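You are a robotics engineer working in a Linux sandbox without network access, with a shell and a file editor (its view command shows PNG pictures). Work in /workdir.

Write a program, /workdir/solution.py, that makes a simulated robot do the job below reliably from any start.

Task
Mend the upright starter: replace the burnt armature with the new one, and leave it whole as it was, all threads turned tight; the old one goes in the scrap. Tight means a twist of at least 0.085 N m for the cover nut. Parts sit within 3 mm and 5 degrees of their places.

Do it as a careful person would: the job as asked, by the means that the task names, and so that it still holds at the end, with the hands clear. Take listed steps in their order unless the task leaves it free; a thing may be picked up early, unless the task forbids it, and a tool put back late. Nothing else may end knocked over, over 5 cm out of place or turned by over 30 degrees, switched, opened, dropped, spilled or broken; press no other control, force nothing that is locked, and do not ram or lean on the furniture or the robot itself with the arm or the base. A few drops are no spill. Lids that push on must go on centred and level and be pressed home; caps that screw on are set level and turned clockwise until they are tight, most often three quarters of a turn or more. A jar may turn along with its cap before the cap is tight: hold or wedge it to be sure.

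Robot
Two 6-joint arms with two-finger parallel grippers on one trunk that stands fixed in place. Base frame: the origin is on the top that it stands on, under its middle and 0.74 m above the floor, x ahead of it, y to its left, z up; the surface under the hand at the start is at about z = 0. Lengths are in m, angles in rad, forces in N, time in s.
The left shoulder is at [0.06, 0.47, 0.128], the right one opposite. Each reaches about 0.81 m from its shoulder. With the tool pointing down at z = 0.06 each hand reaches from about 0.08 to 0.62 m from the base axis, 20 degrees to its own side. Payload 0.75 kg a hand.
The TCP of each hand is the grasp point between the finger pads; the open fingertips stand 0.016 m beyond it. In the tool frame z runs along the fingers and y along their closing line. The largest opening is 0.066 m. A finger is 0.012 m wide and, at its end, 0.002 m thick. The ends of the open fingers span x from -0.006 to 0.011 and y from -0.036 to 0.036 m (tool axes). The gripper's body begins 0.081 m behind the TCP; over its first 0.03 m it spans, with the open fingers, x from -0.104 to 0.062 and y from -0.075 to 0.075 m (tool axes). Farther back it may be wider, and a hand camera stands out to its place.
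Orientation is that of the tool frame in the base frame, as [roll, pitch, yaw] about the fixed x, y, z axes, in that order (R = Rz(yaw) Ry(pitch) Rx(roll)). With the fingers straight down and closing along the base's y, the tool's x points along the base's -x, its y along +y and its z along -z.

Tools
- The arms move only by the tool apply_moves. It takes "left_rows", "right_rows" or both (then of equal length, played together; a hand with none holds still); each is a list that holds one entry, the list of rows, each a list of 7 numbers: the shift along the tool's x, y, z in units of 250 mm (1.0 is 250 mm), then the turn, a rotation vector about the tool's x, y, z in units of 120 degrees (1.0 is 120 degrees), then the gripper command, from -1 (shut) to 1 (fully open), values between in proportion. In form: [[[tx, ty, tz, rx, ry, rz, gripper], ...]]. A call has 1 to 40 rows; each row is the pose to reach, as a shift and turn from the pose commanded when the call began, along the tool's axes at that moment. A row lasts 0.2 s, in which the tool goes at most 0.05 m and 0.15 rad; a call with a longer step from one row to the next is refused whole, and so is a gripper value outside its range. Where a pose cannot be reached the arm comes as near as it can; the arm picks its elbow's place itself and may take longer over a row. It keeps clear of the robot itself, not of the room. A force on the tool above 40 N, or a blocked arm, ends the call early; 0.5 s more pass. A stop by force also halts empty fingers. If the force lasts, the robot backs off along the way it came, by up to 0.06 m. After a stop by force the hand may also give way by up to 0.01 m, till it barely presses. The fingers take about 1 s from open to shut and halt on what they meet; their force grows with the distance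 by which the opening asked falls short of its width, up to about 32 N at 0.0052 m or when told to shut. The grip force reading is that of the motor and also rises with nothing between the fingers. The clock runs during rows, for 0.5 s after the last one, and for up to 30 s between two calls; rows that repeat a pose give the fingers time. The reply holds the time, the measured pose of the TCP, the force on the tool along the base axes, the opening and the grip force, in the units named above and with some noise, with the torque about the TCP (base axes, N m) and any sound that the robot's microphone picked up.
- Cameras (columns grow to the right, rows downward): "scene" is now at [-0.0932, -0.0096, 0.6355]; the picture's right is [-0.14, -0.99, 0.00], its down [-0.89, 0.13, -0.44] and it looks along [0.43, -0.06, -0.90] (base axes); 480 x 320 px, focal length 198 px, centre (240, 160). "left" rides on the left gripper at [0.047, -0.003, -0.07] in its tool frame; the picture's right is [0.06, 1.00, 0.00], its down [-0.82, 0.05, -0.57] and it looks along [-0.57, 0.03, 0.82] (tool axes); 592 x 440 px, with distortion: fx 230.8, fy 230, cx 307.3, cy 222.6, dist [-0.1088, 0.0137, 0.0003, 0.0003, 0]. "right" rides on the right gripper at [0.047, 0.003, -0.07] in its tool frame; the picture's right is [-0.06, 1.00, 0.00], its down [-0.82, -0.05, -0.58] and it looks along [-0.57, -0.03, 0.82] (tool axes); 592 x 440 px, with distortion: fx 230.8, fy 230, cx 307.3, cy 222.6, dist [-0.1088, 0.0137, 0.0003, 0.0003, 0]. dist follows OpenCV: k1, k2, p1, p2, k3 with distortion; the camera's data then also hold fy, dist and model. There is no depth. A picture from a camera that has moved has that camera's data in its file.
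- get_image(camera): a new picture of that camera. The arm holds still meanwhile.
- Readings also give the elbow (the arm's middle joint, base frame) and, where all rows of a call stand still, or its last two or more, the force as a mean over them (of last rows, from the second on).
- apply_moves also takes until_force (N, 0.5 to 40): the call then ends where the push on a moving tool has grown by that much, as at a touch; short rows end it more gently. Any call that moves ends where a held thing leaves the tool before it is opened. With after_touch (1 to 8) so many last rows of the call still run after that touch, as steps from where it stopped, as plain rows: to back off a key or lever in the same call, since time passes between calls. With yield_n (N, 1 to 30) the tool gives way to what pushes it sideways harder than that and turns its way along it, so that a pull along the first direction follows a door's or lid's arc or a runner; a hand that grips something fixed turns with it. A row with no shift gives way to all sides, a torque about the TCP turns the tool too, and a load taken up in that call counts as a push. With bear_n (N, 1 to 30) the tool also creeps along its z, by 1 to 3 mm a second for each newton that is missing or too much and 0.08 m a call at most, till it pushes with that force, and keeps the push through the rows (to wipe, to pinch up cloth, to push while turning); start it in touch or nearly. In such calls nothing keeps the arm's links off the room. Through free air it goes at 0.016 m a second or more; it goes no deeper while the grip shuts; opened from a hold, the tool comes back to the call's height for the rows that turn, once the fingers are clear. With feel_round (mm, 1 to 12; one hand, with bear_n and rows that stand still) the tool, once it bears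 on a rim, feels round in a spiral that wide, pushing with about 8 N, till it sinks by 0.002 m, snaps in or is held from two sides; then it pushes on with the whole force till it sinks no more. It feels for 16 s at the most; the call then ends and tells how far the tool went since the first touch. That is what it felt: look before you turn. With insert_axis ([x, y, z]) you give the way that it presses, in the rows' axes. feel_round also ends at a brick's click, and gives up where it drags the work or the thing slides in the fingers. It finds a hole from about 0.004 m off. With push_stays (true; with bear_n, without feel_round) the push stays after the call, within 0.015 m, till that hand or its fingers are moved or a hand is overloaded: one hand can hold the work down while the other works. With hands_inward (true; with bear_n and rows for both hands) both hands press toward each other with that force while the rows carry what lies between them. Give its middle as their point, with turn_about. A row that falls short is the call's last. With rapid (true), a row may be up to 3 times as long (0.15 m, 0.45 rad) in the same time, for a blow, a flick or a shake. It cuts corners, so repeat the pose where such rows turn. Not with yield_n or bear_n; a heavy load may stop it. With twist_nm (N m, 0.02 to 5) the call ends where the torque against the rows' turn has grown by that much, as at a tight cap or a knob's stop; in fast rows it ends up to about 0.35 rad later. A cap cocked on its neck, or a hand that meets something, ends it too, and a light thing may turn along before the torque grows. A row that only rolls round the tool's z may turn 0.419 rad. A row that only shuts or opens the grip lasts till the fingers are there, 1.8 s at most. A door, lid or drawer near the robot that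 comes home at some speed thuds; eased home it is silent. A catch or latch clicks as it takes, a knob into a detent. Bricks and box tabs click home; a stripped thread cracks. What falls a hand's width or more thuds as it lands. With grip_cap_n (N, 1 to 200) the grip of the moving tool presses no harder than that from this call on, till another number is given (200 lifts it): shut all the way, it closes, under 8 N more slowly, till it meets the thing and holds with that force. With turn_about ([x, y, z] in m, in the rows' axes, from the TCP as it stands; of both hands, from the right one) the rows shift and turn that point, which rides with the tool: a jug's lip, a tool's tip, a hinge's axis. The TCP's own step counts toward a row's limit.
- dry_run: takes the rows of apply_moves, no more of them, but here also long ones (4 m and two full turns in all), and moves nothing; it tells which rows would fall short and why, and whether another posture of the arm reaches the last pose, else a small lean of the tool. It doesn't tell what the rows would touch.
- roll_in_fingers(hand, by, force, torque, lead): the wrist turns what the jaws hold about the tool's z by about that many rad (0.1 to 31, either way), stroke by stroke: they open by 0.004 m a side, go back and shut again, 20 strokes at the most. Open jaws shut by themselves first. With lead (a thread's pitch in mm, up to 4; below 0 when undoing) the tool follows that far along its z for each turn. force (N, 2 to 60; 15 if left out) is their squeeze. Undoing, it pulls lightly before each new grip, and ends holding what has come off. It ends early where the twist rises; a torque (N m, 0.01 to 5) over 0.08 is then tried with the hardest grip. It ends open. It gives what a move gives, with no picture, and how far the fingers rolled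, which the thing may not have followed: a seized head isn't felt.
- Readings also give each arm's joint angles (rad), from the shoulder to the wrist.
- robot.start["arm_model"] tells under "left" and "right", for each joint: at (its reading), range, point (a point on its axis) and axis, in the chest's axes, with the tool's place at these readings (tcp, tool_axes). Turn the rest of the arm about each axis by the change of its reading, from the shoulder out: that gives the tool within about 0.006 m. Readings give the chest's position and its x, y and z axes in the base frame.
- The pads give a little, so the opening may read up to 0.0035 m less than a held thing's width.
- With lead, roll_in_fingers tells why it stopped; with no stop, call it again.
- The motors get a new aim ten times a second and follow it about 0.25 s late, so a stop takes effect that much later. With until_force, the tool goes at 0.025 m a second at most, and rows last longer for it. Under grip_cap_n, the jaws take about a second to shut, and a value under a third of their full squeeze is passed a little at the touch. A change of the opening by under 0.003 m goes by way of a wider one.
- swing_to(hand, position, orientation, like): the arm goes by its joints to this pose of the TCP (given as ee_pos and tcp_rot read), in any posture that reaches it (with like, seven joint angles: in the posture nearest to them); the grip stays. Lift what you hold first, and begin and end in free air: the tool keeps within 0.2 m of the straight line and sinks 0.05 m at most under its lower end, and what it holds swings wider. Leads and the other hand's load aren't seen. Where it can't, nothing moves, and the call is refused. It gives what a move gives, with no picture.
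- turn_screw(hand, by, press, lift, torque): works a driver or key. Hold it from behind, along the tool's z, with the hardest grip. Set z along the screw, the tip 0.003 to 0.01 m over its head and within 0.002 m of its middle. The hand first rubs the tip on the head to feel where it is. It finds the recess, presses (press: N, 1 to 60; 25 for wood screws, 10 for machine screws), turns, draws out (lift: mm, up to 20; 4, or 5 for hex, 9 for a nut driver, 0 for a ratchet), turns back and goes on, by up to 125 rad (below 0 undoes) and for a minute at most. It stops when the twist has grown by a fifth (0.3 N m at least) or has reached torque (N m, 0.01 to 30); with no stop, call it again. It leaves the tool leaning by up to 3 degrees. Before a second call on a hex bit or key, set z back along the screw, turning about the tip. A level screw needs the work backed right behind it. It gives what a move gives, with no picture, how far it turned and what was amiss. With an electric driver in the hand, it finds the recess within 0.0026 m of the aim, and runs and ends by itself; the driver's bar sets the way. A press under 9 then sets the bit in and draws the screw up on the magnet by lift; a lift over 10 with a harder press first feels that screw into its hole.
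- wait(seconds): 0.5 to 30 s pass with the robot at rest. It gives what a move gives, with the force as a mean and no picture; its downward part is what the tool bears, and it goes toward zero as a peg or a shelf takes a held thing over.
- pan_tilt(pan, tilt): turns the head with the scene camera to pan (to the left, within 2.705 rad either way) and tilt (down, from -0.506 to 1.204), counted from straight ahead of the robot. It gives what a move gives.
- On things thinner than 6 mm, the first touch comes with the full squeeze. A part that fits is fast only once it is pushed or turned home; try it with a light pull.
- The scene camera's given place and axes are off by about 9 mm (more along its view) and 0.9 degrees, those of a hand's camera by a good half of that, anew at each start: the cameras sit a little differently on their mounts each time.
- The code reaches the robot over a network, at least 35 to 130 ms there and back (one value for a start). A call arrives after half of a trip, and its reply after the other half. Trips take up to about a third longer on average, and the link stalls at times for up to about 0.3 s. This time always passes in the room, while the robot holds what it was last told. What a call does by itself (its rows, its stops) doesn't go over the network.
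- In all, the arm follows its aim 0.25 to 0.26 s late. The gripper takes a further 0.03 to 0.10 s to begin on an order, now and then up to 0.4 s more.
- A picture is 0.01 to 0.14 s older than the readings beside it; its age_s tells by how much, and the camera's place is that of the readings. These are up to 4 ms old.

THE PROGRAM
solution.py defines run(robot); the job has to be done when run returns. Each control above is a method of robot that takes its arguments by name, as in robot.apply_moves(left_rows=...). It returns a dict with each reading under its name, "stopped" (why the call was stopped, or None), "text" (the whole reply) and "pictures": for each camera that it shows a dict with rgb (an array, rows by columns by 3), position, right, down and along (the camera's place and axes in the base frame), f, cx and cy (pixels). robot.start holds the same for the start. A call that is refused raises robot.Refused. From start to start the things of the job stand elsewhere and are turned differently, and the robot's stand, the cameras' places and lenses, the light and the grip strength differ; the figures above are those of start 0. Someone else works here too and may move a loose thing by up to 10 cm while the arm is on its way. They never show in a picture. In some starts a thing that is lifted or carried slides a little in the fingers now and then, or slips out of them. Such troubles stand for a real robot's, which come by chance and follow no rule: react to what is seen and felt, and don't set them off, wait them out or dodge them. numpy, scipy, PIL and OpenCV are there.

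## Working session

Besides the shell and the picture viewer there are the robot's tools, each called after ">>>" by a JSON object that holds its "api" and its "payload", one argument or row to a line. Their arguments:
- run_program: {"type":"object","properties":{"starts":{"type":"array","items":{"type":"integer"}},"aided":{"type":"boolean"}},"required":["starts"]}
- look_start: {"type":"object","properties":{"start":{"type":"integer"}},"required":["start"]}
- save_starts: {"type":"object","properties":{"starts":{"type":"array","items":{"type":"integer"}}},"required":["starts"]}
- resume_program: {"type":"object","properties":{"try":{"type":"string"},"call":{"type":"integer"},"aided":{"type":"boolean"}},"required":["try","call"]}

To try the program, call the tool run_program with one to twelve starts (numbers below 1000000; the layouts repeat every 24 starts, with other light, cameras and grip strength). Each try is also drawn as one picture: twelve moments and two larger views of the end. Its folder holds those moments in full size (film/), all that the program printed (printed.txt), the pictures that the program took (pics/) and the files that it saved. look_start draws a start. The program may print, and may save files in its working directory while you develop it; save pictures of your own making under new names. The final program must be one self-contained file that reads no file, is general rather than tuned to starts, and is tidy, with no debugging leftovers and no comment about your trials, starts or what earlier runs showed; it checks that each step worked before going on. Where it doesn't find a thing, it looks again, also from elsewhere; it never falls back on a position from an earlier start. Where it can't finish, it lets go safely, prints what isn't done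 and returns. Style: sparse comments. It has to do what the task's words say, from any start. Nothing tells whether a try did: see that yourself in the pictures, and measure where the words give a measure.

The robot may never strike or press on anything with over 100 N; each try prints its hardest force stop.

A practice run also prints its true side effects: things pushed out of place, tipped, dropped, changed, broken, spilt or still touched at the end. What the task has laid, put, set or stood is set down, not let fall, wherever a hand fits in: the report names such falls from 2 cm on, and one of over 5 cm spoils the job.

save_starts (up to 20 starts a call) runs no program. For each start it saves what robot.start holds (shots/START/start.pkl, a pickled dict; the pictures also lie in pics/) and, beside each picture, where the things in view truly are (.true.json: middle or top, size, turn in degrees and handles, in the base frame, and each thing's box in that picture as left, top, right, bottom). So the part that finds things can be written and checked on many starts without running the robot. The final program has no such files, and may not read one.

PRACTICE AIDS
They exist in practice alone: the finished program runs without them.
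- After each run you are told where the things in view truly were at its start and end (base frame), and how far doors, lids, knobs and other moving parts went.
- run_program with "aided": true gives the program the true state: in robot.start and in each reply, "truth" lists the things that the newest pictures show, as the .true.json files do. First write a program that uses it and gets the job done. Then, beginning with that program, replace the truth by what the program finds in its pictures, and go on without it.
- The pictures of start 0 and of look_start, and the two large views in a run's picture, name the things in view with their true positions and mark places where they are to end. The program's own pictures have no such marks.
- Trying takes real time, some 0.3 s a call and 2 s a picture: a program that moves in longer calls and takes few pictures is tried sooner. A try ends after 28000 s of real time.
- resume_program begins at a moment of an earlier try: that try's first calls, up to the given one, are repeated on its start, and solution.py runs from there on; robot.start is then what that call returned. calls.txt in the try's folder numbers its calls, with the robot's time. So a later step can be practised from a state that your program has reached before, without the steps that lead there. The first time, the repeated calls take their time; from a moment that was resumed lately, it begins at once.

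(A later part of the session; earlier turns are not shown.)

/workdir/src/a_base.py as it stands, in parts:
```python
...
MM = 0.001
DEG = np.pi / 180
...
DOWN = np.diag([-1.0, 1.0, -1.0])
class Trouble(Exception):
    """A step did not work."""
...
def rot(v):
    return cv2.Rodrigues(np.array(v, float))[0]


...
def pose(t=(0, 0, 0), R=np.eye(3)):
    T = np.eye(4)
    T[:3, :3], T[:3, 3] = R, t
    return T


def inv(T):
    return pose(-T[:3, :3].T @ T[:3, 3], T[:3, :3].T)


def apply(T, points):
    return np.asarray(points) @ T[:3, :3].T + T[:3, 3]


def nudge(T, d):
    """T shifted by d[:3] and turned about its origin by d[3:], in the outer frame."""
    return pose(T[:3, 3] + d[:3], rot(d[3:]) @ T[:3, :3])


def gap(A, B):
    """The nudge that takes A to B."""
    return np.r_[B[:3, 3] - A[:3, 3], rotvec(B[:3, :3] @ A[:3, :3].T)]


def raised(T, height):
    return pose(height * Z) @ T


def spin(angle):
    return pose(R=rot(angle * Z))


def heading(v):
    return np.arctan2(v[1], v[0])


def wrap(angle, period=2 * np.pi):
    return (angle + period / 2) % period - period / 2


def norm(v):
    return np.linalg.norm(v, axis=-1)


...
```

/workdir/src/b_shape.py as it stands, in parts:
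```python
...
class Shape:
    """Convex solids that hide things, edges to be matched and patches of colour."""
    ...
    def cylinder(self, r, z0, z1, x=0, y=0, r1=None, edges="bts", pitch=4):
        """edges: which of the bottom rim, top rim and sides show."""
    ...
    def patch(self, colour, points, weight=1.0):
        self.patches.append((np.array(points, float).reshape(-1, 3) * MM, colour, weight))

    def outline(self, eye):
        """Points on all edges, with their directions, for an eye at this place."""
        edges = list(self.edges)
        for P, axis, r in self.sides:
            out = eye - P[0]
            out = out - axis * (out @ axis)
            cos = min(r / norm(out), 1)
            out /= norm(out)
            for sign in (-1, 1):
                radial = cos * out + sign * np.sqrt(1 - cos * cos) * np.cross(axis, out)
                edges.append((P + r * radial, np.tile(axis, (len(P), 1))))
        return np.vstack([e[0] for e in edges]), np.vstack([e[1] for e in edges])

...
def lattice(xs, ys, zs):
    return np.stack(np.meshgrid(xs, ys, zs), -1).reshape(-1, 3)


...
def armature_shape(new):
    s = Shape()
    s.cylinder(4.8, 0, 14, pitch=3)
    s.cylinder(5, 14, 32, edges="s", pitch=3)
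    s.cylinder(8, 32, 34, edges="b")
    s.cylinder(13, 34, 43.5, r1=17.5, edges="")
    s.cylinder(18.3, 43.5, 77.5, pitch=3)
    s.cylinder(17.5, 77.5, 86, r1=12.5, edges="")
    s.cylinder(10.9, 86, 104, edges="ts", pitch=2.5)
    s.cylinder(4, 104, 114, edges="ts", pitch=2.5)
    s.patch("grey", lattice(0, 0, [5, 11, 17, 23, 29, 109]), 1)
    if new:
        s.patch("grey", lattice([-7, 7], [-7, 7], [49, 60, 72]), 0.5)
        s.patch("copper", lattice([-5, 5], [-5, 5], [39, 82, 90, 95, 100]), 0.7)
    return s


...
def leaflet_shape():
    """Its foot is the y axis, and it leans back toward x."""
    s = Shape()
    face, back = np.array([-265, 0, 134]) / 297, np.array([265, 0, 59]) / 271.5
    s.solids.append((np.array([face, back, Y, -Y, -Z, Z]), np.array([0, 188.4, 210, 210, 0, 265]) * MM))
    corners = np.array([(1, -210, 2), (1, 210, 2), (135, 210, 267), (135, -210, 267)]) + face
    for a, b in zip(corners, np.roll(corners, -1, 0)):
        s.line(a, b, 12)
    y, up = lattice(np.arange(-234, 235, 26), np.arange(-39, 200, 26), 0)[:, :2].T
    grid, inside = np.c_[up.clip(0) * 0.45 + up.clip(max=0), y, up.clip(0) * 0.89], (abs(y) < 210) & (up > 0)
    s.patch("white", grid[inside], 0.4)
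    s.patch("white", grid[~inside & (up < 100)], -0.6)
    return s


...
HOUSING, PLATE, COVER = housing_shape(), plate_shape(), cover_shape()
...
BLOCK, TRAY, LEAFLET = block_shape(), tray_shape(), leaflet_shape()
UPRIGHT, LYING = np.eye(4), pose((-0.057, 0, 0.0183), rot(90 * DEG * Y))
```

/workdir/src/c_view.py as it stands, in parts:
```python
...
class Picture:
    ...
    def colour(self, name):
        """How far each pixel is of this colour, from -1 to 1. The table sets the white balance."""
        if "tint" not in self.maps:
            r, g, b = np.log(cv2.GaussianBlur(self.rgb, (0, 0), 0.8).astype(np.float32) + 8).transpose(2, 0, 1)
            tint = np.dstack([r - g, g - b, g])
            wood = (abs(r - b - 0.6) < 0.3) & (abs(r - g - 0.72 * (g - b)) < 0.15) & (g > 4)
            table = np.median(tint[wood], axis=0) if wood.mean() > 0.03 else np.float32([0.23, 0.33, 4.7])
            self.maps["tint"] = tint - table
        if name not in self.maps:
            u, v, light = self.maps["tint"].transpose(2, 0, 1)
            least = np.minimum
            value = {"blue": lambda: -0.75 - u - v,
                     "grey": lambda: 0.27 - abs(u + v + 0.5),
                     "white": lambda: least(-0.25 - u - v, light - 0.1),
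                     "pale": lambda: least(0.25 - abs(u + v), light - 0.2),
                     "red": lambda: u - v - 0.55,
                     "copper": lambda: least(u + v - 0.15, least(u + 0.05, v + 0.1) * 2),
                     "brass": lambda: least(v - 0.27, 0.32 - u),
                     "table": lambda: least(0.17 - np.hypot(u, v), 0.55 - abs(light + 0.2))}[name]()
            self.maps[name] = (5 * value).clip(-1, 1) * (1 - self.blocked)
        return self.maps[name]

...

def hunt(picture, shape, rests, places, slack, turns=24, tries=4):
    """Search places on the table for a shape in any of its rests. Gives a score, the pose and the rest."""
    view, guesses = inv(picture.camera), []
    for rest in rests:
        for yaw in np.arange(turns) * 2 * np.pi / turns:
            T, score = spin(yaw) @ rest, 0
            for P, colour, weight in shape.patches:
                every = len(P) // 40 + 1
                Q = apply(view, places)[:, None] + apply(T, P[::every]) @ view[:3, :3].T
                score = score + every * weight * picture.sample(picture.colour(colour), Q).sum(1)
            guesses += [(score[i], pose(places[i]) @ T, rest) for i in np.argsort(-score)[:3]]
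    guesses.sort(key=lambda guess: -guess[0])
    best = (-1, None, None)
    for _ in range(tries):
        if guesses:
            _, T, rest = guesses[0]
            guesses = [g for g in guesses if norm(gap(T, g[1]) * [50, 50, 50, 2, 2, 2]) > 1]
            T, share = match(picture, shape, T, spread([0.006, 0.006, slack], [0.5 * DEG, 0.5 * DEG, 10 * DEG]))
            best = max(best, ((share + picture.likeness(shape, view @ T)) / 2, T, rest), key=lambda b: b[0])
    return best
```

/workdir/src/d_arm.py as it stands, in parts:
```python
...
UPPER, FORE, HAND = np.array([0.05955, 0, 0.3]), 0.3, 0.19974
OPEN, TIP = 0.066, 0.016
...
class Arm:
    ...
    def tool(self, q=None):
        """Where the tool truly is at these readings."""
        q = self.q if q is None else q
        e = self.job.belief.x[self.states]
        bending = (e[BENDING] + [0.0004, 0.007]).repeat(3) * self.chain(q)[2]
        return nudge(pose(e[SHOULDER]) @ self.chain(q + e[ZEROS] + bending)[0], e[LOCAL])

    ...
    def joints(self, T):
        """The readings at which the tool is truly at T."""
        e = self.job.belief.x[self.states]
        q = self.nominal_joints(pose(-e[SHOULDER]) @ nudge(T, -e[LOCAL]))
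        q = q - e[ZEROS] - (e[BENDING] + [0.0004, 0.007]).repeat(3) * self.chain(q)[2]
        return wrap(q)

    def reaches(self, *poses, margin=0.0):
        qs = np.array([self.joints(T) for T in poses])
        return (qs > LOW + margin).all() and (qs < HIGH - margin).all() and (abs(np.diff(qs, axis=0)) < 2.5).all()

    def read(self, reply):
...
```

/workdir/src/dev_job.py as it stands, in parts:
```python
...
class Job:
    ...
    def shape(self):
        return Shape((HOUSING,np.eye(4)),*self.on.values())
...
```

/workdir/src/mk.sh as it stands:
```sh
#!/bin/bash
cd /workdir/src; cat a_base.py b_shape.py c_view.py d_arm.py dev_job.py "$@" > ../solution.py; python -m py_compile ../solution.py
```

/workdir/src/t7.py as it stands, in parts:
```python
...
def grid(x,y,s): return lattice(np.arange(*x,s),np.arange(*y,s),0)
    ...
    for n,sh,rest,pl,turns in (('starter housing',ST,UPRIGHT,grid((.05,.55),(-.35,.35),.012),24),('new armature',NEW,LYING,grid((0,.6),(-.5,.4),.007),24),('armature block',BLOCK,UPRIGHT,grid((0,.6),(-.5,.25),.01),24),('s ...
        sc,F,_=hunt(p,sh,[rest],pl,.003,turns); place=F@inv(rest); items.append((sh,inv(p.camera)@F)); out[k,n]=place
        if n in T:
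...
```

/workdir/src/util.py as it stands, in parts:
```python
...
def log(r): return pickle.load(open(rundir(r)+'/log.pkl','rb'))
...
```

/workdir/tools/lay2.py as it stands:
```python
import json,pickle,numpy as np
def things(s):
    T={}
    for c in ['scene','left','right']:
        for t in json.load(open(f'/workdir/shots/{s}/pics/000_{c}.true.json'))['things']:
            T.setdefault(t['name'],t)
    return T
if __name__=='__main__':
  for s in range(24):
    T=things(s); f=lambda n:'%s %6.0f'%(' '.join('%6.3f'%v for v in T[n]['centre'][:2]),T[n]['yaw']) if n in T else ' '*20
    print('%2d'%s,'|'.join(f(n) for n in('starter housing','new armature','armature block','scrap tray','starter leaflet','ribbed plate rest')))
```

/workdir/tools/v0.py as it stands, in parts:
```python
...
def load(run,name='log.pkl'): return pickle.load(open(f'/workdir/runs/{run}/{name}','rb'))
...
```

View /workdir/tmp/a.png

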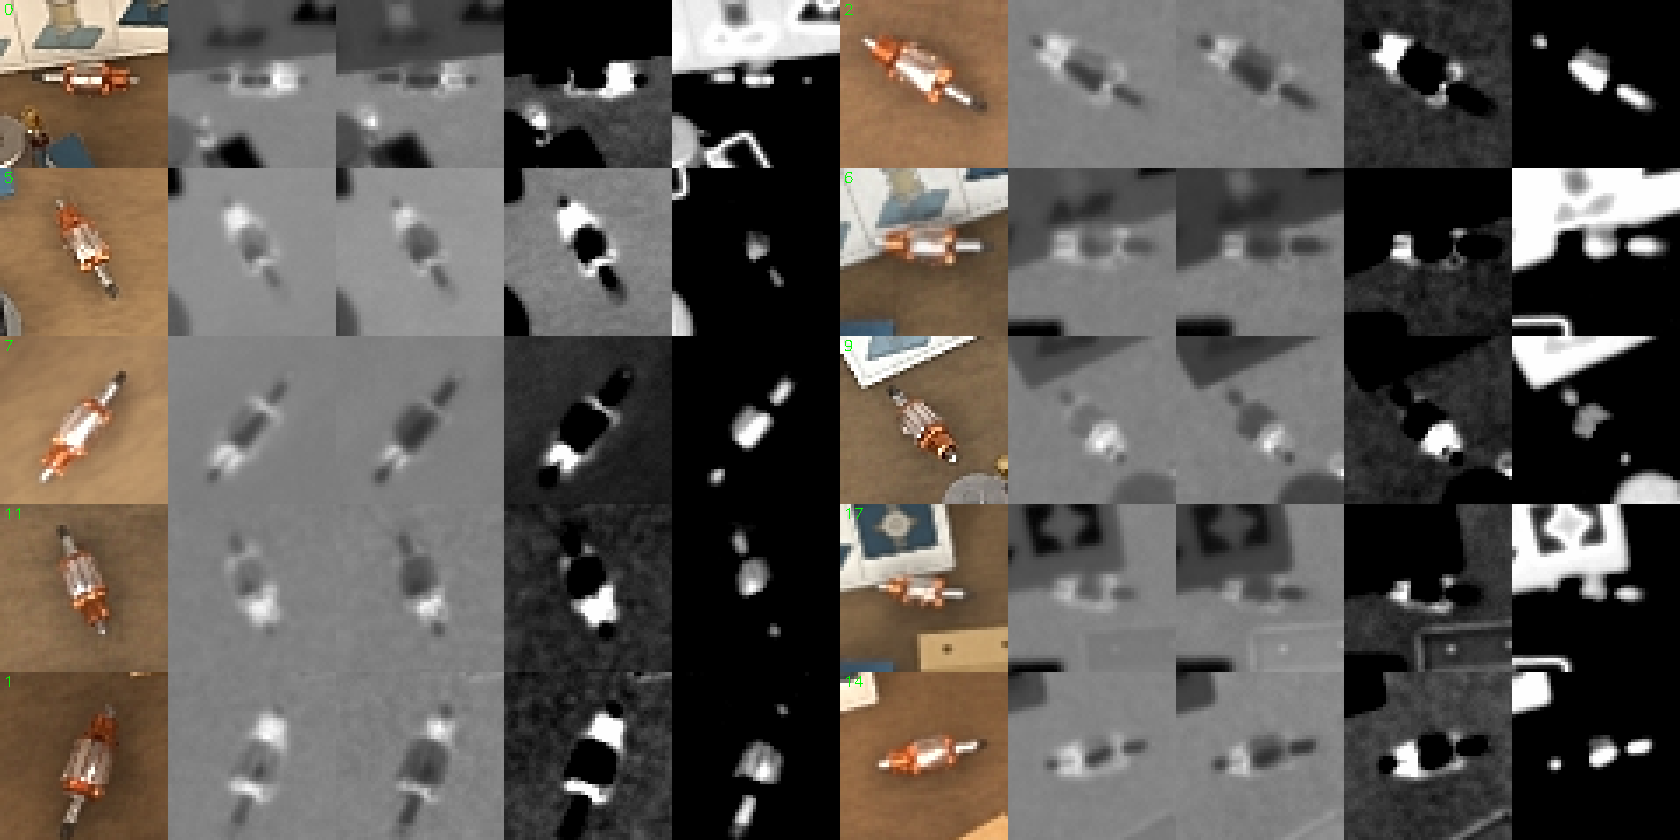

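```bash
cd /workdir/src; python - <<'E'
s=open('c_view.py').read()
s=s.replace('''"grey": lambda: 0.27 - abs(u + v + 0.5),''','''"grey": lambda: 0.37 - abs(u + v + 0.47),''')
s=s.replace('''least(u + v - 0.15, least(u + 0.05, v + 0.1) * 2)''','''least(u + v - 0.12, 0.35 - abs(u - v - 0.08))''')
s=s.replace("def hunt(picture, shape, rests, places, slack, turns=24, tries=4):","def hunt(picture, shape, rests, places, slack, yaws=np.arange(24) * 15 * DEG, tries=4):").replace("for yaw in np.arange(turns) * 2 * np.pi / turns:","for yaw in yaws:")
open('c_view.py','w').write(s)
s=open('b_shape.py').read()
s=s.replace('''    s.patch("grey", lattice(0, 0, [5, 11, 17, 23, 29, 109]), 1)
''','''    s.patch("grey", lattice(0, 0, [5, 11, 17, 23, 29, 109]), 0.7)
    s.patch("grey", lattice(0, [-19, 19], [5, 15, 25]), -0.5)
    s.patch("grey", lattice(0, [-30, 30], [45, 60, 75]), -0.5)
''').replace('''        s.patch("grey", lattice([-7, 7], [-7, 7], [49, 60, 72]), 0.5)
        s.patch("copper", lattice([-5, 5], [-5, 5], [39, 82, 90, 95, 100]), 0.7)
''','''        s.patch("grey", lattice([0, 7], [-7, 7], [50, 60, 70]), 0.5)
        s.patch("copper", lattice([0, -5], [-5, 5], [82, 88, 94, 100]), 0.8)
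        s.patch("copper", lattice(-5, [-8, 0, 8], 39), 0.4)
''').replace('lattice([0, 7], [-7, 7]','lattice([0, -7], [-7, 7]')
s=s.replace('''    s.patch("white", grid[~inside & (up < 100)], -0.6)
''','''    s.patch("table", grid[~inside & (up < 80)], 0.6)
''')
open('b_shape.py','w').write(s)
s=open('t7.py').read()
s=s.replace("hunt(p,sh,[rest],pl,.003,turns)","hunt(p,sh,[rest],pl,.003,np.arange(24)*15*DEG if turns==24 else np.arange(-45,46,5)*DEG)")
open('t7.py','w').write(s)
E
./mk.sh; python t7.py
```

```text
 0 0.68    7   -0    0 | 0.70   16    0   -1 | 0.94    7   -3    0 | 0.87    9   -8    1 | 0.52   12    2   -0 5.1s
 1 0.64   -9    5   -0 | 0.67   -7    4    0 | 0.89  -11    5    0 | 0.86   -7    3    1 | 0.51      -         4.0s
 2 0.62   15    1    1 | 0.60   12   -0    0 | 0.93    9    3    0 | 0.89    5   11    1 | 0.60   10    1    2 3.8s
 3 0.64   14    0    1 | 0.69   17   -3    1 | 0.95   13    1    0 | 0.91   16    5   -0 | 0.51   13    3   -0 4.6s
 4 0.60   13    8   -0 | 0.59   14    7   -1 | 0.95   10    6   -1 | 0.86   14    2    0 | 0.50   11    7   -1 5.1s
 5 0.67   10    2    0 | 0.71   11   -2    1 | 0.78   11   -0    0 | 0.89   16   -7    1 | 0.40      -         5.0s
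 6 0.59   11   -8   -1 | 0.38   13  -12   -5 | 0.92    7   -8    0 | 0.88    7   -8   -0 | 0.57    6   -9   -0 5.1s
 7 0.59    3    6    1 | 0.67    3    4    3 | 0.97    5    3    1 | 0.89   15    2    2 | 0.37    3    8    1 5.1s
 8 0.62   -6   -3   -1 | 0.53   -9   -2   -0 | 0.84  -15   -3   -0 | 0.90  -14    1    1 | 0.57  -12   -6   -2 5.2s
 9 0.68   10    7    1 | 0.58    5    5    0 | 0.94    6   10   -0 | 0.89    3   14    1 | 0.57    2    3    1 5.2s
10 0.67   -3   -0   -0 | 0.72   -6    2   -0 | 0.87   -7    4   -0 | 0.80   -9    6    0 | 0.56   -1   -3    3 5.8s
11 0.61   14    4    0 | 0.70   17    5   -0 | 0.81   14    2    0 | 0.90   14   -2    0 | 0.36    9    1   -0 4.1s
12 0.71  -10   15    0 | 0.65    1   16    0 | 0.97   -9   13    0 | 0.88   -7   13    1 | 0.41  -13   61    0 5.1s
13 0.63    7   -9   -1 | 0.72    3  -10   -1 | 0.94   -0   -7   -0 | 0.83   -8    3   -1 | 0.46   -4  -16   -1 5.2s
14 0.63   -6   -1   -0 | 0.73    5   -6    1 | 0.93   -3   -4   -0 | 0.83    2   -8    1 | 0.51   -4   -1    1 5.2s
15 0.63   -5    2    0 | 0.65   -5    3    0 | 0.97   -6    2    1 | 0.89   -6    3   -1 | 0.62   -8    2   -0 5.8s
16 0.69   16   -1   -0 | 0.73   18   -2    0 | 0.94   15   -1   -1 | 0.88   11    3   -0 | 0.46   12   -1   -1 5.1s
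17 0.60    9   -0   -1 | 0.40    4    2    0 | 0.96    4    2    0 | 0.85   -2   12   -0 | 0.68      -         5.0s
18 0.61    3   18    2 | 0.70    6   12   -1 | 0.85    5   11   -1 | 0.91    3    5    0 | 0.53   20   11   -0 5.3s
19 0.69   10    8    1 | 0.73   15    5    1 | 0.84   13    9    1 | 0.87   18    7    1 | 0.67   14    8    1 5.5s
20 0.65   16    2    0 | 0.64   26   -2   -0 | 0.88   17   -1    0 | 0.85   20   -7    0 | 0.67   26    7   -0 5.5s
21 0.58   -4   -7   -1 | 0.67   -4   -5   -0 | 0.98   -7   -4    0 | 0.76  -13    7    1 | 0.52  -10   -7   -1 5.6s
22 0.67   -1   -2    0 | 0.73   12   -2    0 | 0.94    4   -3    1 | 0.86   10   -9    2 | 0.63    3   -0    1 5.4s
23 0.65   -9   -8    1 | 0.62   -6   -9   -0 | 0.90   -9   -6    1 | 0.83  -11    2    0 | 0.51  -12   -6    0 5.1s
```

```bash
cd /workdir; grep -E "rolled|more|STOP|torque|\(\[" runs/008_start0/printed.txt | cut -c1-200 | tail -42; python - <<'E'
import sys; sys.path.insert(0,'src')
from util import *
L=log('008'); print([e for e in L if e[0]=='call' and e[4]['stopped']][-1][4]['text'])
E
ls runs/008_start0
```

```text
[([0.196, 0.156, 0.157], 171.0, 0), ([0.221, 0.09, 0.152], -69.0, 0)]
221 rolled 5.22 lag -4.2 nut [ 0.1  -0.13 -7.95] F [-2.6  2.9  2.9] T [0.0, -0.02, 0.12] op 0.0101 ff 32.0
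[([0.196, 0.156, 0.156], -128.0, 0), ([0.221, 0.09, 0.152], -69.0, 0)]
227 rolled 5.22 lag -2.7 nut [  0.07  -0.15 -11.71] F [-0.6 -1.5  2.6] T [0.14, 0.1, 0.16] op 0.0119 ff 31.9
232 rolled 5.23 lag -2.4 nut [ -0.32   0.46 -13.11] F [-2.4  1.2 -0.5] T [-0.16, -0.01, 0.14] op 0.0128 ff 32.2
237 rolled 5.23 lag -2.5 nut [  0.41  -0.18 -14.14] F [-1.  -1.4  1. ] T [-0.1, -0.05, 0.14] op 0.0122 ff 31.9
[([0.196, 0.156, 0.154], 73.0, 0), ([0.221, 0.09, 0.152], -69.0, 0)]
243 rolled 5.23 lag -4.5 nut [  0.85  -0.55 -14.47] F [ 1.9 -6.2  2.5] T [0.13, 0.03, 0.2] op 0.0119 ff 31.5
248 rolled 5.22 lag -10.1 nut [  1.65  -0.91 -14.49] F [-0.6 -2.3 -0.2] T [-0.12, 0.02, 0.17] op 0.0119 ff 32.5
253 rolled 5.23 lag -0.8 nut [  0.54  -0.53 -14.38] F [ 0.6 -2.   3.6] T [0.13, -0.02, 0.14] op 0.0125 ff 31.7
[([0.196, 0.156, 0.152], -135.0, 0), ([0.221, 0.09, 0.152], -70.0, 0)]
259 STOPPED stopped in row 6 (left hand): the torque grew by the amount asked; the commanded pose is now the measured one
260 rolled 1.72 lag -3.6 nut [ -0.12   0.53 -14.59] F [-0.6 -0.9 -2. ] T [-0.01, -0.03, 0.02] op 0.0119 ff 32.1
[([0.196, 0.156, 0.152], 139.0, 0), ([0.221, 0.09, 0.152], -70.0, 0)]
262 more q6 47.1 lag -12.2 nut [ -0.18   0.69 -14.36] F [ 0.8 -1.   0.6] T [0.02, -0.02, 0.24] op 0.0119 ff 32.3
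263 more q6 43.3 lag -15.3 nut [ -0.21   0.76 -14.4 ] F [ 0.1 -0.6  0.1] T [-0.08, 0.06, 0.33] op 0.0119 ff 31.9
264 more q6 39.2 lag -15.1 nut [ -0.62   1.05 -14.43] F [-1.6 -0.8 -0.7] T [-0.04, -0.03, 0.37] op 0.0122 ff 32.1
265 more q6 35.2 lag -15.2 nut [ -0.96   1.16 -14.39] F [-1.6  0.5 -0.8] T [-0.04, -0.01, 0.31] op 0.0125 ff 31.9
[([0.196, 0.156, 0.152], 135.0, 0), ([0.221, 0.09, 0.152], -70.0, 0)]
267 more q6 31.0 lag -11.9 nut [ -1.17   1.54 -14.35] F [-0.8  1.  -0.5] T [-0.07, 0.03, 0.29] op 0.0125 ff 31.6
268 more q6 26.8 lag -7.8 nut [ -1.44   2.16 -14.36] F [-3.3  4.1 -2.4] T [-0.1, -0.03, 0.28] op 0.0125 ff 31.9
269 more q6 22.6 lag -4.4 nut [ -2.25   3.05 -14.39] F [-1.8  1.1  4.1] T [-0.04, -0.13, 0.11] op 0.0119 ff 31.6
270 more q6 18.9 lag -8.7 nut [ -2.38   3.84 -14.46] F [-2.3  5.1  0.9] T [-0.07, 0.0, 0.14] op 0.0113 ff 32.5
[([0.196, 0.156, 0.152], 136.0, 0), ([0.221, 0.09, 0.152], -70.0, 0)]
272 more q6 15.2 lag -12.7 nut [ -2.59   4.32 -14.54] F [-3.9  6.9  0. ] T [-0.07, 0.03, 0.21] op 0.011 ff 31.3
273 more q6 11.1 lag -10.2 nut [ -2.82   4.65 -14.43] F [-2.7  3.8  6.3] T [0.19, 0.08, 0.24] op 0.0107 ff 32.0
274 more q6 6.9 lag -6.2 nut [ -2.53   5.33 -14.45] F [-1.5  2.7  4.9] T [0.05, 0.16, 0.21] op 0.0104 ff 31.7
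275 more q6 3.1 lag -9.7 nut [ -2.39   6.08 -14.41] F [-2.3  8.   4.3] T [0.08, 0.18, 0.09] op 0.0096 ff 32.1
[([0.196, 0.156, 0.152], 136.0, 0), ([0.221, 0.09, 0.152], -70.0, 0)]
277 more q6 -1.1 lag -7.8 nut [ -2.05   6.65 -14.26] F [-1.1  4.2  4.8] T [0.46, 0.06, 0.17] op 0.009 ff 31.4
278 more q6 -4.7 lag -15.8 nut [ -1.79   7.03 -14.44] F [-2.5  5.6  3.5] T [0.42, -0.04, 0.35] op 0.009 ff 31.6
279 more q6 -8.9 lag -13.4 nut [ -1.64   7.15 -14.47] F [-2.6  6.3  4. ] T [0.42, -0.08, 0.4] op 0.009 ff 31.8
280 more q6 -13.2 lag -9.9 nut [ -1.18   7.5  -14.31] F [-2.9  5.2  4.6] T [0.36, -0.09, 0.26] op 0.0087 ff 32.3
[([0.196, 0.156, 0.152], 135.0, 0), ([0.221, 0.09, 0.152], -70.0, 0)]
t: 436.1
left_ee_pos: [0.1879, 0.148, 0.16]
left_tcp_rot: [-3.081, 0.004, 2.859]
left_ft_force: [1.6, -1.0, 1.7]
left_torque: [-0.08, -0.05, -0.23]
left_opening: 0.0119
left_finger_force: 32.1
left_joint angles: [1.171, -0.049, 0.0, 1.859, 0.038, 1.281, 0.878]
left_elbow: [0.0768, 0.4289, 0.431]
right_ee_pos: [0.3244, -0.4441, 0.3644]
right_tcp_rot: [-3.14, 0.12, -3.044]
right_ft_force: [-0.8, 0.6, -0.7]
right_torque: [0.01, -0.01, 0.0]
right_opening: 0.0661
right_finger_force: 0.0
right_joint angles: [0.098, -0.29, 0.0, 1.412, -0.002, 1.899, 0.0]
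right_elbow: [0.032, -0.473, 0.433]
left joints allow a turn about the tool's z of: [3.84, -2.094]
chest position: [-0.0, 0.0, 0.1279]
chest axes: [[1.0, 0.0, 0.0], [0.0, 1.0, 0.0], [0.0, 0.0, 1.0]]
head pan, tilt: [-0.143, 1.119]
stopped in row 6 (left hand): the torque grew by the amount asked; the commanded pose is now the measured one
calls.txt
film
film.png
h162.jpg
h217.jpg
log.pkl
pics
printed.txt
s162.jpg
solution.py
```

```bash
cd /workdir/src; cat > e_room.py <<'E'
# ---------------------------------------------------------------- clearance

def hand_points():
    """Points on the left finger when shut, and on the gripper's body."""
    tip = np.array([(-2, 0, 16.5), (9, 0, 16.5), (-2, 2.5, 16.5), (9, 2.5, 16.5)])
    heel = np.array([(-24, 6, -45), (21, 6, -45), (-24, 25, -45), (21, 26, -45)])
    ends = [tip + (heel - tip) * t for t in np.linspace(0, 1, 14) ** 1.3]
    finger = [end[i] + (end[i + 1] - end[i]) * t for end in ends for i in (0, 2) for t in (0, 0.33, 0.67, 1)]
    finger = np.vstack([finger, lattice([-24, -9, 6, 21], [6, 18, 30], [-54, -63, -72, -81])])
    body = [lattice([-30, -15, 0, 15, 30], np.arange(-72, 73, 12), [-84, -112]),
            lattice([30, 45, 60], [-18, -6, 6, 18], [-61, -76, -91, -112]),
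            lattice([-105, -88, -70, -50], [-22, -7, 7, 22], [-96, -116, -137]),
            lattice([-32, 0, 32], [-42, -14, 14, 42], [-135, -160, -185, -210])]
    return finger * MM, np.vstack(body) * MM


FINGER, BODY = hand_points()


class Room:
    """The things that a hand must keep clear of, as (shape, pose, margin)."""

    def __init__(self, things):
        frame = Shape()
        frame.cylinder(60, 0, 30, x=15)
        frame.cylinder(32, 30, 650, x=10)
        things = things + [(frame, np.eye(4), 0.01)]
        for y in (-470, 470):
            foot = Shape()
            foot.cylinder(105, 0, 85)
            foot.cylinder(60, 85, 170)
            things.append((foot, pose(np.array([60, y, 0]) * MM), 0.01))
        self.things = [(Shape((shape, T)).solids, T[:3, 3], shape.size(), margin) for shape, T, margin in things]

    def distance(self, points, radii):
        least = (points[:, 2] - radii).min()
        for solids, centre, size, margin in self.things:
            near = norm(points - centre) < size + 0.04 + radii
            if near.any():
                P, r = points[near], radii[near] + margin
                least = min(least, *(((P @ N.T - d).max(1) - r).min() for N, d in solids))
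        return min(least, 0.03)

    def clearance(self, arm, q, opening, load=np.zeros((0, 3))):
        """How much room the arm has at these readings, with points of a load in the tool frame."""
        T, finger = arm.tool(q), FINGER + opening / 2 * Y
        wrist, elbow = apply(T, -HAND * Z), arm.shoulder + rot(arm.sign * q[0] * Z) @ rot(q[1] * Y) @ UPPER
        points = np.vstack([apply(T, np.vstack([finger, finger * [1, -1, 1], load, BODY])), np.linspace(wrist, elbow, 6)])
        return self.distance(points, np.repeat([0, 0.005, 0.045], [2 * len(finger) + len(load), len(BODY), 6]))

    def admits(self, arm, poses, opening, ease=0.0):
        """Whether the tool can pass through these poses; ease from 0 to 1 asks for room to spare."""
        return arm.reaches(*poses, margin=0.01 + 0.12 * ease) and all(
            self.clearance(arm, arm.joints(T), opening) > 0.002 * ease for T in poses)

    def route(self, arm, goal, opening, load):
        """Joint angles to pass on the way to goal, with the arm drawn up as far as needed."""
        room = lambda q: self.clearance(arm, q, opening, load)
        ends = [(arm.tool(q), room(q)) for q in (arm.q, goal)]
        lifts, best = (0, 0.08, 0.18, 0.32, 0.55), (-np.inf, None)
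        for a, b in sorted(((a, b) for a in lifts for b in lifts), key=sum):
            stops = [arm.q, arm.q - a * np.eye(6)[1], goal - b * np.eye(6)[1], goal]
            spare = np.inf
            for q in (q for p in zip(stops, stops[1:]) for q in np.linspace(*p, int(norm(p[1] - p[0]) / 0.04) + 2)):
                T = arm.tool(q)
                needed = min(0.025, *(there + 0.12 * norm(gap(E, T) * [1, 1, 0.3, 0.1, 0.1, 0.1]) for E, there in ends))
                low = apply(T, np.vstack([load, TIP * Z]))[:, 2].min() - min(
                    0.06, *(0.5 * norm(gap(E, T)[:2]) for E, _ in ends))
                spare = min(spare, room(q) - needed + 0.003, low + 0.003)
                if spare < min(best[0], 0):
                    break
            best = max(best, (spare, stops), key=lambda option: option[0])
            if spare >= 0:
                break
        if best[0] < -0.02:
            raise Trouble(f"the {arm.side} arm finds no free way")
        return best[1]


# ---------------------------------------------------------------- grips

class Grip:
    """How a part sits in the tool, the opening to come with and the readings that show it held."""

    def __init__(self, hold, wide, least, most):
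        self.hold, self.wide, self.least, self.most = hold, wide, least, most


def pinch(height, tilt, flip, depth, across=3.4):
    """Pose in the tool of a part pinched on its axis at this height, depth behind the fingertips."""
    R = rot(tilt * DEG * Y) @ DOWN @ rot(flip * np.pi * Z)
    return inv(pose(height * MM * Z, R) @ pose(-np.array([across * MM, 0, TIP - depth * MM])))


def upright_grips(height, depth, *openings):
    return [Grip(pinch(height, tilt, flip, depth), *openings)
            for tilt in (0, 6, -6, 12, -12, 20, -20) for flip in (0, 1)]


COVER_GRIPS = upright_grips(8, 4, OPEN, 0.047, 0.054)
PLATE_GRIPS = upright_grips(7.3, 3, 0.056, 0.039, 0.044)
NUT_GRIP = Grip(pinch(7, 0, 0, 3.5, across=0), 0.022, 0.008, 0.0135)
CORE_GRIP = Grip(pinch(60, -90, 0, 6), 0.052, 0.033, 0.039)
COMMUTATOR_GRIPS = [Grip(pinch(97, -tilt, flip, 6), 0.034, 0.0185, 0.024)
                    for flip in (0, 1) for tilt in (55, 48, 62, 40, 68, 32)]


def inclined(W, angle):
    """An armature lying at W, with its commutator raised by this angle and its low end resting."""
    along = np.array([W[0, 2], W[1, 2], 0]) / norm(W[:2, 2])
    rise = max(18.3 * np.cos(angle) - 43.5 * np.sin(angle), 4.8 * np.cos(angle)) - 18.3
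    return nudge(W, np.r_[rise * MM * Z, angle * np.cross(along, Z)])


def raising(W, steps=6):
    return [inclined(W, angle) for angle in np.linspace(0, 90 * DEG, steps + 1)]


E
python - <<'E'
s=open('/workdir/src/b_shape.py').read()
s=s.replace('''    def outline(self, eye):''','''    def points(self):
        return np.vstack([part[0] for part in self.edges + self.sides])

    def size(self):
        return norm(self.points()).max()

    def outline(self, eye):''')
open('/workdir/src/b_shape.py','w').write(s)
s=open('/workdir/src/mk.sh').read().replace('d_arm.py dev_job.py','d_arm.py e_room.py dev_job.py'); open('/workdir/src/mk.sh','w').write(s)
E
./mk.sh; cat > t9.py <<'E'
from t4 import *
import time
found=pickle.load(open('/workdir/tmp/found.pkl','rb'))
def layout(k):
    T=things(k); o={}
    for n in ('starter housing','new armature','armature block','scrap tray','starter leaflet'):
        F=found[k,n]; yaw=heading(F[:3,0])
        if n in T:
            y=T[n]['yaw']*DEG+(np.pi/2 if n in('new armature','starter leaflet') else 0); y=yaw+wrap(y-yaw,np.pi); o[n]=pose((*T[n]['centre'][:2],0),rot(y*Z))
            if 'leaf' in n: o[n]=o[n]@pose((-.0965,0,0))
        else: o[n]=pose((*F[:2,3],0),rot(yaw*Z))
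    return o
if __name__=='__main__':
  g=COMMUTATOR_GRIPS[0]; T=LYING@inv(g.hold); print('tool z',T[:3,2],'x',T[:3,0],T[:3,3]*1e3); T=LYING@inv(CORE_GRIP.hold); print('tool z',T[:3,2],'x',T[:3,0],T[:3,3]*1e3)
  for k in range(24):
    rb=type('R',(),{})(); rb.start=pickle.load(open(f'/workdir/shots/{k}/start.pkl','rb')); job=Job(rb); L=layout(k); S=L['starter housing']; t0=time.time()
    room=Room([(HOUSING,S,.002),(BLOCK,L['armature block'],.008),(TRAY,L['scrap tray'],.004),(LEAFLET,L['starter leaflet'],.01)])
    W=L['new armature']@LYING; out=''
    def seats(A,g,ease): return [a for a in np.arange(0,360,10) if room.admits(A,[S@spin(a*DEG)@pose(z*MM*Z)@inv(g.hold) for z in (28,60,95,135)],g.wide,ease)]
    for A in job.arms:
        out+=' | '+A.side[0]+' '
        for g in COMMUTATOR_GRIPS:
            ok=room.admits(A,[raised(W,.05)@inv(g.hold)]+[P@inv(g.hold) for P in raising(W)],g.wide,.3)
            out+='%2d '%len(seats(A,g,.3)) if ok else ' . '
    A=job.arms[1]; out+=' || '
    for g in COMMUTATOR_GRIPS:
        n=sum(room.admits(A,[P@inv(g.hold) for P in raising(L['scrap tray']@pose(.004*Z)@spin(a*DEG)@LYING)],g.wide,.3) for a in (0,20,-20,180,160,200))
        out+='%d/%-2d '%(n,len(seats(A,g,.3)) if n else 0)
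    print('%2d %4.0f'%(k,heading(W[:3,2])/DEG),out,'%.1f'%(time.time()-t0))
E
python t9.py
```

```text
tool z [-0.57  0.   -0.82] x [-0.82  0.    0.57] [48.52  0.   24.54]
tool z [ 0.  0. -1.] x [-1.  0.  0.] [ 6.4  0.  28.3]
 0 -100  | l  .  .  .  .  .  .  .  .  .  .  .  .  | r  .  .  .  .  .  .  .  .  .  .  .  .  || 0/0  0/0  2/5  0/0  2/5  0/0  2/5  2/5  2/5  0/0  1/5  0/0   1.1
 1  -44  | l  .  .  .  .  .  .  .  .  .  .  .  .  | r  .  .  .  .  .  .  .  .  .  .  .  .  || 0/0  0/0  2/8  0/0  2/8  0/0  1/8  1/8  2/8  0/0  1/8  0/0   1.2
 2   48  | l  .  .  .  .  .  .  .  .  .  .  .  .  | r  .  .  6  .  6  .  .  .  6  .  6  .  || 0/0  0/0  0/0  0/0  0/0  0/0  0/0  0/0  0/0  0/0  0/0  0/0   0.9
 3   78  | l  .  .  .  .  .  .  .  .  .  .  .  .  | r  .  .  .  .  .  .  .  .  .  .  .  .  || 0/0  0/0  0/0  0/0  0/0  0/0  0/0  0/0  0/0  0/0  0/0  0/0   0.4
 4   69  | l  .  .  .  .  .  .  .  .  .  .  .  .  | r  .  .  .  .  .  .  .  .  .  .  .  .  || 0/0  0/0  2/7  0/0  2/8  0/0  2/7  2/8  2/7  0/0  2/8  0/0   1.2
 5   19  | l  .  .  .  .  .  .  .  .  .  .  .  .  | r  .  .  4  .  4  .  .  .  4  .  4  .  || 0/0  0/0  2/4  0/0  2/4  0/0  2/4  1/4  2/4  0/0  1/4  0/0   1.6
 6   64  | l  .  .  .  .  .  .  .  .  .  .  .  .  | r  .  .  .  .  .  .  .  .  .  .  .  .  || 0/0  0/0  0/0  0/0  0/0  0/0  0/0  0/0  0/0  0/0  0/0  0/0   0.4
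 7  121  | l  .  .  .  .  .  .  .  .  .  .  .  4  | r  .  .  .  .  .  .  .  .  .  .  .  .  || 0/0  0/0  1/8  0/0  1/8  0/0  1/8  2/8  1/8  0/0  1/8  0/0   1.2
 8   -2  | l  .  .  .  .  .  .  .  .  .  .  .  .  | r  .  .  .  .  .  .  .  .  .  .  .  .  || 0/0  0/0  1/3  0/0  1/3  0/0  2/3  2/4  1/3  0/0  1/3  0/0   1.0
 9 -156  | l  .  .  .  .  .  .  .  .  .  .  .  .  | r  .  .  .  .  .  .  .  .  .  .  .  .  || 0/0  0/0  2/5  0/0  2/5  0/0  2/5  2/5  1/5  0/0  2/5  0/0   1.1
10  -85  | l  .  .  .  .  .  .  .  .  .  .  .  .  | r  .  .  .  .  .  .  .  .  .  .  .  .  || 0/0  0/0  2/5  0/0  2/5  0/0  2/5  2/5  2/5  0/0  1/5  0/0   1.1
11 -166  | l  .  .  .  .  .  .  .  .  .  .  .  .  | r  .  .  .  .  .  .  .  .  .  .  .  .  || 0/0  0/0  0/0  0/0  0/0  0/0  0/0  0/0  0/0  0/0  0/0  0/0   0.4
12  -61  | l  .  .  .  .  .  .  .  .  .  .  .  .  | r  .  .  .  .  .  .  .  .  .  .  .  .  || 0/0  0/0  1/3  0/0  1/3  0/0  0/0  0/0  1/3  0/0  1/3  0/0   0.8
13   75  | l  .  .  .  .  .  .  .  .  .  .  .  .  | r  .  .  .  .  .  .  .  .  .  .  .  .  || 0/0  0/0  2/6  0/0  2/6  0/0  1/6  1/5  2/6  0/0  2/6  0/0   1.0
14   88  | l  .  .  .  .  .  .  .  .  .  .  .  .  | r  7  .  7  .  7  .  7  .  7  .  .  .  || 0/0  0/0  1/7  0/0  1/7  0/0  2/7  2/7  1/7  0/0  1/7  0/0   1.7
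15  143  | l  .  .  .  .  .  .  .  .  .  9  .  9  | r  .  .  .  .  .  .  .  .  .  .  .  .  || 0/0  0/0  1/4  0/0  1/4  0/0  1/4  1/4  1/4  0/0  1/4  0/0   1.3
16   98  | l  .  .  .  .  .  .  .  .  .  .  .  .  | r  .  .  .  .  3  .  .  .  .  .  3  .  || 0/0  0/0  2/3  0/0  2/3  0/0  1/3  1/3  2/3  0/0  1/3  0/0   1.2
17   59  | l  .  .  .  .  .  .  .  .  .  .  .  .  | r  .  .  .  .  .  .  .  .  .  .  .  .  || 0/0  0/0  1/5  0/0  1/6  0/0  2/5  2/5  1/5  0/0  1/6  0/0   1.1
18  -76  | l  .  .  .  .  .  .  .  .  .  .  .  .  | r  .  .  .  .  .  .  .  .  .  .  .  .  || 0/0  0/0  0/0  0/0  0/0  0/0  0/0  0/0  0/0  0/0  0/0  0/0   0.3
19   83  | l  .  .  .  .  .  .  .  .  .  .  .  .  | r  .  .  .  .  .  .  .  .  .  .  .  .  || 0/0  0/0  2/2  0/0  2/2  0/0  2/2  1/2  2/2  0/0  1/2  0/0   1.0
20 -118  | l  .  .  .  .  .  .  .  .  .  .  .  .  | r  .  .  .  .  .  .  .  .  .  .  .  .  || 0/0  0/0  2/4  0/0  2/4  0/0  2/5  2/5  2/4  0/0  2/4  0/0   1.0
21  133  | l  .  .  .  .  .  .  .  .  .  .  .  .  | r  .  .  .  .  .  .  .  .  .  .  .  .  || 0/0  0/0  2/3  0/0  2/3  0/0  2/3  2/4  2/3  0/0  1/3  0/0   1.0
22  103  | l  .  .  .  .  .  .  .  .  .  .  .  .  | r  .  .  .  .  .  .  .  .  .  .  .  .  || 0/0  0/0  2/3  0/0  2/3  0/0  2/3  2/3  2/3  0/0  1/3  0/0   1.0
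23  -37  | l  .  .  .  .  .  .  .  .  .  .  .  .  | r  .  .  .  .  .  .  .  .  .  .  .  .  || 0/0  0/0  2/2  0/0  2/2  0/0  2/3  2/4  2/2  0/0  1/2  0/0   1.0
```

```bash
cd /workdir/src; cat > t10.py <<'E'
from t9 import *
k=0
rb=type('R',(),{})(); rb.start=pickle.load(open(f'/workdir/shots/{k}/start.pkl','rb')); job=Job(rb); L=layout(k); S=L['starter housing']
print([j['range'] for j in rb.start['arm_model']['left']['joints']] if 'joints' in rb.start['arm_model']['left'] else rb.start['arm_model']['left'])
room=Room([(HOUSING,S,.002),(BLOCK,L['armature block'],.008),(TRAY,L['scrap tray'],.004),(LEAFLET,L['starter leaflet'],.01)])
W=L['new armature']@LYING; A=job.arms[1]
for gi in (0,1,7):
  g=COMMUTATOR_GRIPS[gi]
  for P in raising(W): T=P@inv(g.hold); q=A.joints(T); print(q,'%.1f'%(1e3*room.clearance(A,q,g.wide)))
  print()
for A in job.arms:
 for gi in (1,7):
  g=COMMUTATOR_GRIPS[gi]
  for a in range(0,360,30):
    print(A.side,a,*['%s %.1f'%(A.joints(T)[2:],1e3*room.clearance(A,A.joints(T),g.wide)) for T in [S@spin(a*DEG)@pose(z*MM*Z)@inv(g.hold) for z in (28,135)]])
E
python t10.py; grep -n "0.2\b" ../tools/*.py | head
```

```text
{'at': [0.86533, 0.07034, 0.0, 1.29469, -0.00017, 1.79699, 0.86097], 'range': [[-3.05433, 3.05433], [-1.81514, 1.22173], [0.0, 0.0], [0.03491, 3.10669], [-3.05433, 3.05433], [-1.8326, 2.19911], [-3.05433, 3.05433]], 'point': [[0.06, 0.47, -0.048], [0.06, 0.47, 0.0], [0.06, 0.47, 0.0], [0.1122, 0.4087, 0.2951], [0.2391, 0.2597, 0.336], [0.3026, 0.1852, 0.3564], [0.3012, 0.1868, 0.2517]], 'axis': [[0.0, 0.0, -1.0], [0.7613, 0.6484, 0.0], [0.0, 0.0, 0.0], [0.7613, 0.6484, 0.0], [-0.6347, 0.7452, -0.2044], [0.7613, 0.6484, 0.0001], [0.0131, -0.0155, 0.9998]], 'slides': [False, False, False, False, False, False, False], 'tcp': [0.3001, 0.1883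, 0.1567], 'tool_axes': [[-0.9999, 0.0034, 0.0123], [0.0036, 0.9999, 0.0155], [-0.0123, 0.0155, -0.9998]]}
[0.95 0.53 1.64 0.57 0.47 2.25] 6.3
[1.   0.6  1.35 0.18 0.87 2.65] 16.9
[1.04 0.8  0.86 0.03 1.39 2.78] 19.8
[ 1.08  1.13  0.19 -0.06  1.98  2.81] 29.2
[ 1.11  1.16  0.19 -0.15  2.2   2.8 ] 29.7
[ 1.14  1.2   0.19 -0.25  2.41  2.76] 30.0
[ 1.16  1.26  0.19 -0.38  2.6   2.67] 30.0

[0.93 0.51 1.73 0.97 0.37 1.85] 2.7
[0.98 0.55 1.48 0.29 0.69 2.53] 15.0
[1.02 0.7  1.07 0.08 1.17 2.74] 22.5
[ 1.07  1.12  0.19 -0.02  1.87  2.81] 26.0
[ 1.1   1.14  0.19 -0.1   2.1   2.81] 30.0
[ 1.13  1.18  0.19 -0.2   2.32  2.78] 27.2
[ 1.15  1.23  0.19 -0.31  2.51  2.73] 30.0

[ 0.94  0.51  1.71  0.93  0.38 -1.24] 3.9
[ 0.98  0.56  1.45  0.28  0.71 -0.59] 15.4
[ 1.03  0.72  1.02  0.08  1.19 -0.39] 22.0
[ 1.07  1.12  0.19 -0.02  1.87 -0.33] 26.6
[ 1.11  1.14  0.19 -0.1   2.1  -0.33] 29.6
[ 1.13  1.18  0.19 -0.19  2.31 -0.35] 25.8
[ 1.15  1.24  0.19 -0.3   2.51 -0.41] 30.0

left 0 [ 2.43  0.29  0.16 -0.33] 0.7 [ 2.17  0.09  0.56 -0.11] 30.0
left 30 [ 2.34 -1.1   0.62  1.59] -0.5 [ 2.09 -0.75  0.87  1.12] 30.0
left 60 [ 2.1  -0.97  1.11  1.92] -3.7 [ 1.87 -0.86  1.33  1.62] 30.0
left 90 [ 1.78 -0.78  1.5   2.15] -0.2 [ 1.55 -0.79  1.74  1.91] -0.2
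left 120 [ 1.45 -0.58  1.84  2.38] -3.7 [ 1.21 -0.66  2.1   2.17] 4.1
left 150 [ 1.19 -0.34  2.11  2.69] -0.5 [ 0.89 -0.45  2.42  2.52] 30.0
left 180 [ 1.07 -0.02  2.23  3.11] 0.7 [ 0.72 -0.04  2.58  3.09] 30.0
left 210 [ 1.16  0.3   2.14 -2.74] -0.5 [ 0.85  0.41  2.45 -2.58] 30.0
left 240 [ 1.41  0.55  1.88 -2.41] -3.7 [ 1.16  0.64  2.15 -2.21] 30.0
left 270 [ 1.73  0.75  1.55 -2.18] 0.7 [ 1.5   0.77  1.79 -1.95] 30.0
left 300 [ 2.05  0.94  1.17 -1.96] -3.7 [ 1.82  0.86  1.39 -1.67] 30.0
left 330 [ 2.32  1.1   0.7  -1.66] -0.5 [ 2.07  0.79  0.94 -1.22] 30.0
left 0 [2.46 0.34 0.14 2.76] 0.8 [2.2  0.09 0.55 3.02] 30.0
left 30 [ 2.36 -1.13  0.62 -1.51] -1.5 [ 2.12 -0.77  0.86 -1.99] 30.0
left 60 [ 2.11 -0.97  1.11 -1.19] -2.6 [ 1.88 -0.86  1.33 -1.5 ] 30.0
left 90 [ 1.78 -0.77  1.5  -0.98] -4.8 [ 1.56 -0.78  1.74 -1.21] -4.8
left 120 [ 1.45 -0.58  1.84 -0.76] -2.7 [ 1.2  -0.65  2.1  -0.95] 1.2
left 150 [ 1.17 -0.34  2.11 -0.45] -1.5 [ 0.87 -0.45  2.42 -0.62] 30.0
left 180 [ 1.04 -0.02  2.23 -0.03] 0.8 [ 0.69 -0.04  2.59 -0.05] 30.0
left 210 [1.14 0.3  2.14 0.4 ] -1.5 [0.83 0.41 2.45 0.55] 30.0
left 240 [1.4  0.55 1.88 0.72] -2.7 [1.15 0.63 2.15 0.91] 30.0
left 270 [1.73 0.75 1.55 0.95] 0.8 [1.51 0.77 1.79 1.18] 30.0
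left 300 [2.06 0.94 1.17 1.16] -2.6 [1.84 0.86 1.39 1.45] 30.0
left 330 [2.34 1.12 0.7  1.45] -1.5 [2.09 0.81 0.93 1.9 ] 30.0
right 0 [ 0.19 -0.58  2.45  2.33] -2.0 [ 0.19 -0.69  2.56  2.2 ] 21.3
right 30 [ 0.19 -0.81  2.18  1.87] -16.6 [ 0.19 -0.89  2.27  1.74] -16.7
right 60 [ 0.19 -0.87  1.84  1.51] -39.2 [ 0.19 -0.91  1.94  1.38] -35.5
right 90 [ 1.01 -0.84  1.19  1.44] -32.3 [ 0.62 -0.77  1.44  1.16] -32.1
right 120 [ 1.41 -0.75  0.63  1.06] -3.7 [ 1.16 -0.55  0.89  0.77] 4.1
right 150 [ 1.51  0.24  0.37 -0.3 ] -0.5 [ 1.27  0.14  0.69 -0.18] 30.0
right 180 [ 1.32  0.82  0.8  -1.24] 0.7 [ 1.05  0.66  1.05 -0.96] 30.0
right 210 [ 0.77  0.84  1.4  -1.48] -0.5 [ 0.19  0.83  1.71 -1.14] 30.0
right 240 [ 0.19  0.87  1.96 -1.63] -3.2 [ 0.19  0.92  2.05 -1.5 ] 30.0
right 270 [ 0.19  0.76  2.28 -2.01] -4.3 [ 0.19  0.85  2.37 -1.87] 30.0
right 300 [ 0.19  0.45  2.52 -2.53] -3.2 [ 0.19  0.55  2.63 -2.41] 30.0
right 330 [ 0.19 -0.1   2.59  3.01] 5.1 [ 0.19 -0.13  2.72  2.98] 30.0
right 0 [ 0.19 -0.57  2.44 -0.8 ] -3.8 [ 0.19 -0.68  2.55 -0.93] 20.2
right 30 [ 0.19 -0.81  2.17 -1.26] -19.1 [ 0.19 -0.89  2.27 -1.39] -19.4
right 60 [ 0.19 -0.87  1.84 -1.62] -42.7 [ 0.19 -0.91  1.94 -1.75] -39.0
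right 90 [ 1.04 -0.85  1.18 -1.68] -36.0 [ 0.68 -0.78  1.43 -1.95] -36.0
right 120 [ 1.44 -0.78  0.62 -2.05] -2.6 [ 1.2  -0.56  0.87 -2.35] 1.2
right 150 [1.54 0.26 0.35 2.82] -1.5 [1.31 0.14 0.66 2.95] 30.0
right 180 [1.34 0.84 0.79 1.88] 0.8 [1.09 0.67 1.03 2.16] 30.0
right 210 [0.79 0.84 1.39 1.64] -1.5 [0.19 0.83 1.71 1.99] 30.0
right 240 [0.19 0.86 1.96 1.5 ] -2.8 [0.19 0.92 2.05 1.63] 30.0
right 270 [0.19 0.75 2.27 1.12] -6.9 [0.19 0.85 2.37 1.26] 30.0
right 300 [0.19 0.44 2.51 0.6 ] -4.1 [0.19 0.54 2.63 0.72] 1.0
right 330 [ 0.19 -0.1   2.58 -0.13] -22.2 [ 0.19 -0.12  2.71 -0.16] 3.2
../tools/c1.py:14:    g=np.stack(np.meshgrid(np.arange(-.05,.0501,.0025),np.arange(-.012,.0121,.0025)),-1).reshape(-1,2)
../tools/f2.py:9:E=np.array([[-3,0,16,-10,5,-45],[8.5,0.2,16,-3,0.2,16],[8.5,1,16,10,18,-12]],float)
../tools/f2.py:39:        return np.r_[np.concatenate(o),((m-M0)/[.002,.002,.002,.0003,.0003,.001]).ravel()*.5,x[:len(free)]*.02]
../tools/g2.py:8:    c=o['pictures']['left']; Rc,tc=campose(c); t=t-R@[0,0,.0042]; Rt=Rs@R.T; tt=ts-Rt@t; E[j]=(Rt@Rc.T,tt-tc)
../tools/g2.py:9:E[1]=E[0]; E[7]=E[6]; E[2]=E[3]=(E[4][0],np.array([0.012,0.006,-0.005]))
../tools/v1.py:11:            s.sol.append((np.vstack([N,[0,0,1],[0,0,-1]]),np.r_[d,z1-0.0002,-z0-0.0002]))
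../tools/v1.py:19:        s.sol.append((np.vstack([N,[0,0,1],[0,0,-1]]),np.r_[(N[:,:2]*poly).sum(1)-0.0002,z1-0.0002,-z0-0.0002]))
../tools/v1.py:74:    ok=m.vis(eye,P)&(Pc[:,2]>0.02)&(uv[:,0]>4)&(uv[:,0]<W-5)&(uv[:,1]>4)&(uv[:,1]<H-5)&(L>0.2*1e-4*c['f']/Pc[:,2])
../tools/x1.py:17:    R.move([0.33,0.058,0.2],down(np.radians(0),0.0)); R.pic('arm')
../tools/x1.py:18:    R.move([0.193,-0.132,0.2],down(np.radians(21),0.0)); 
```

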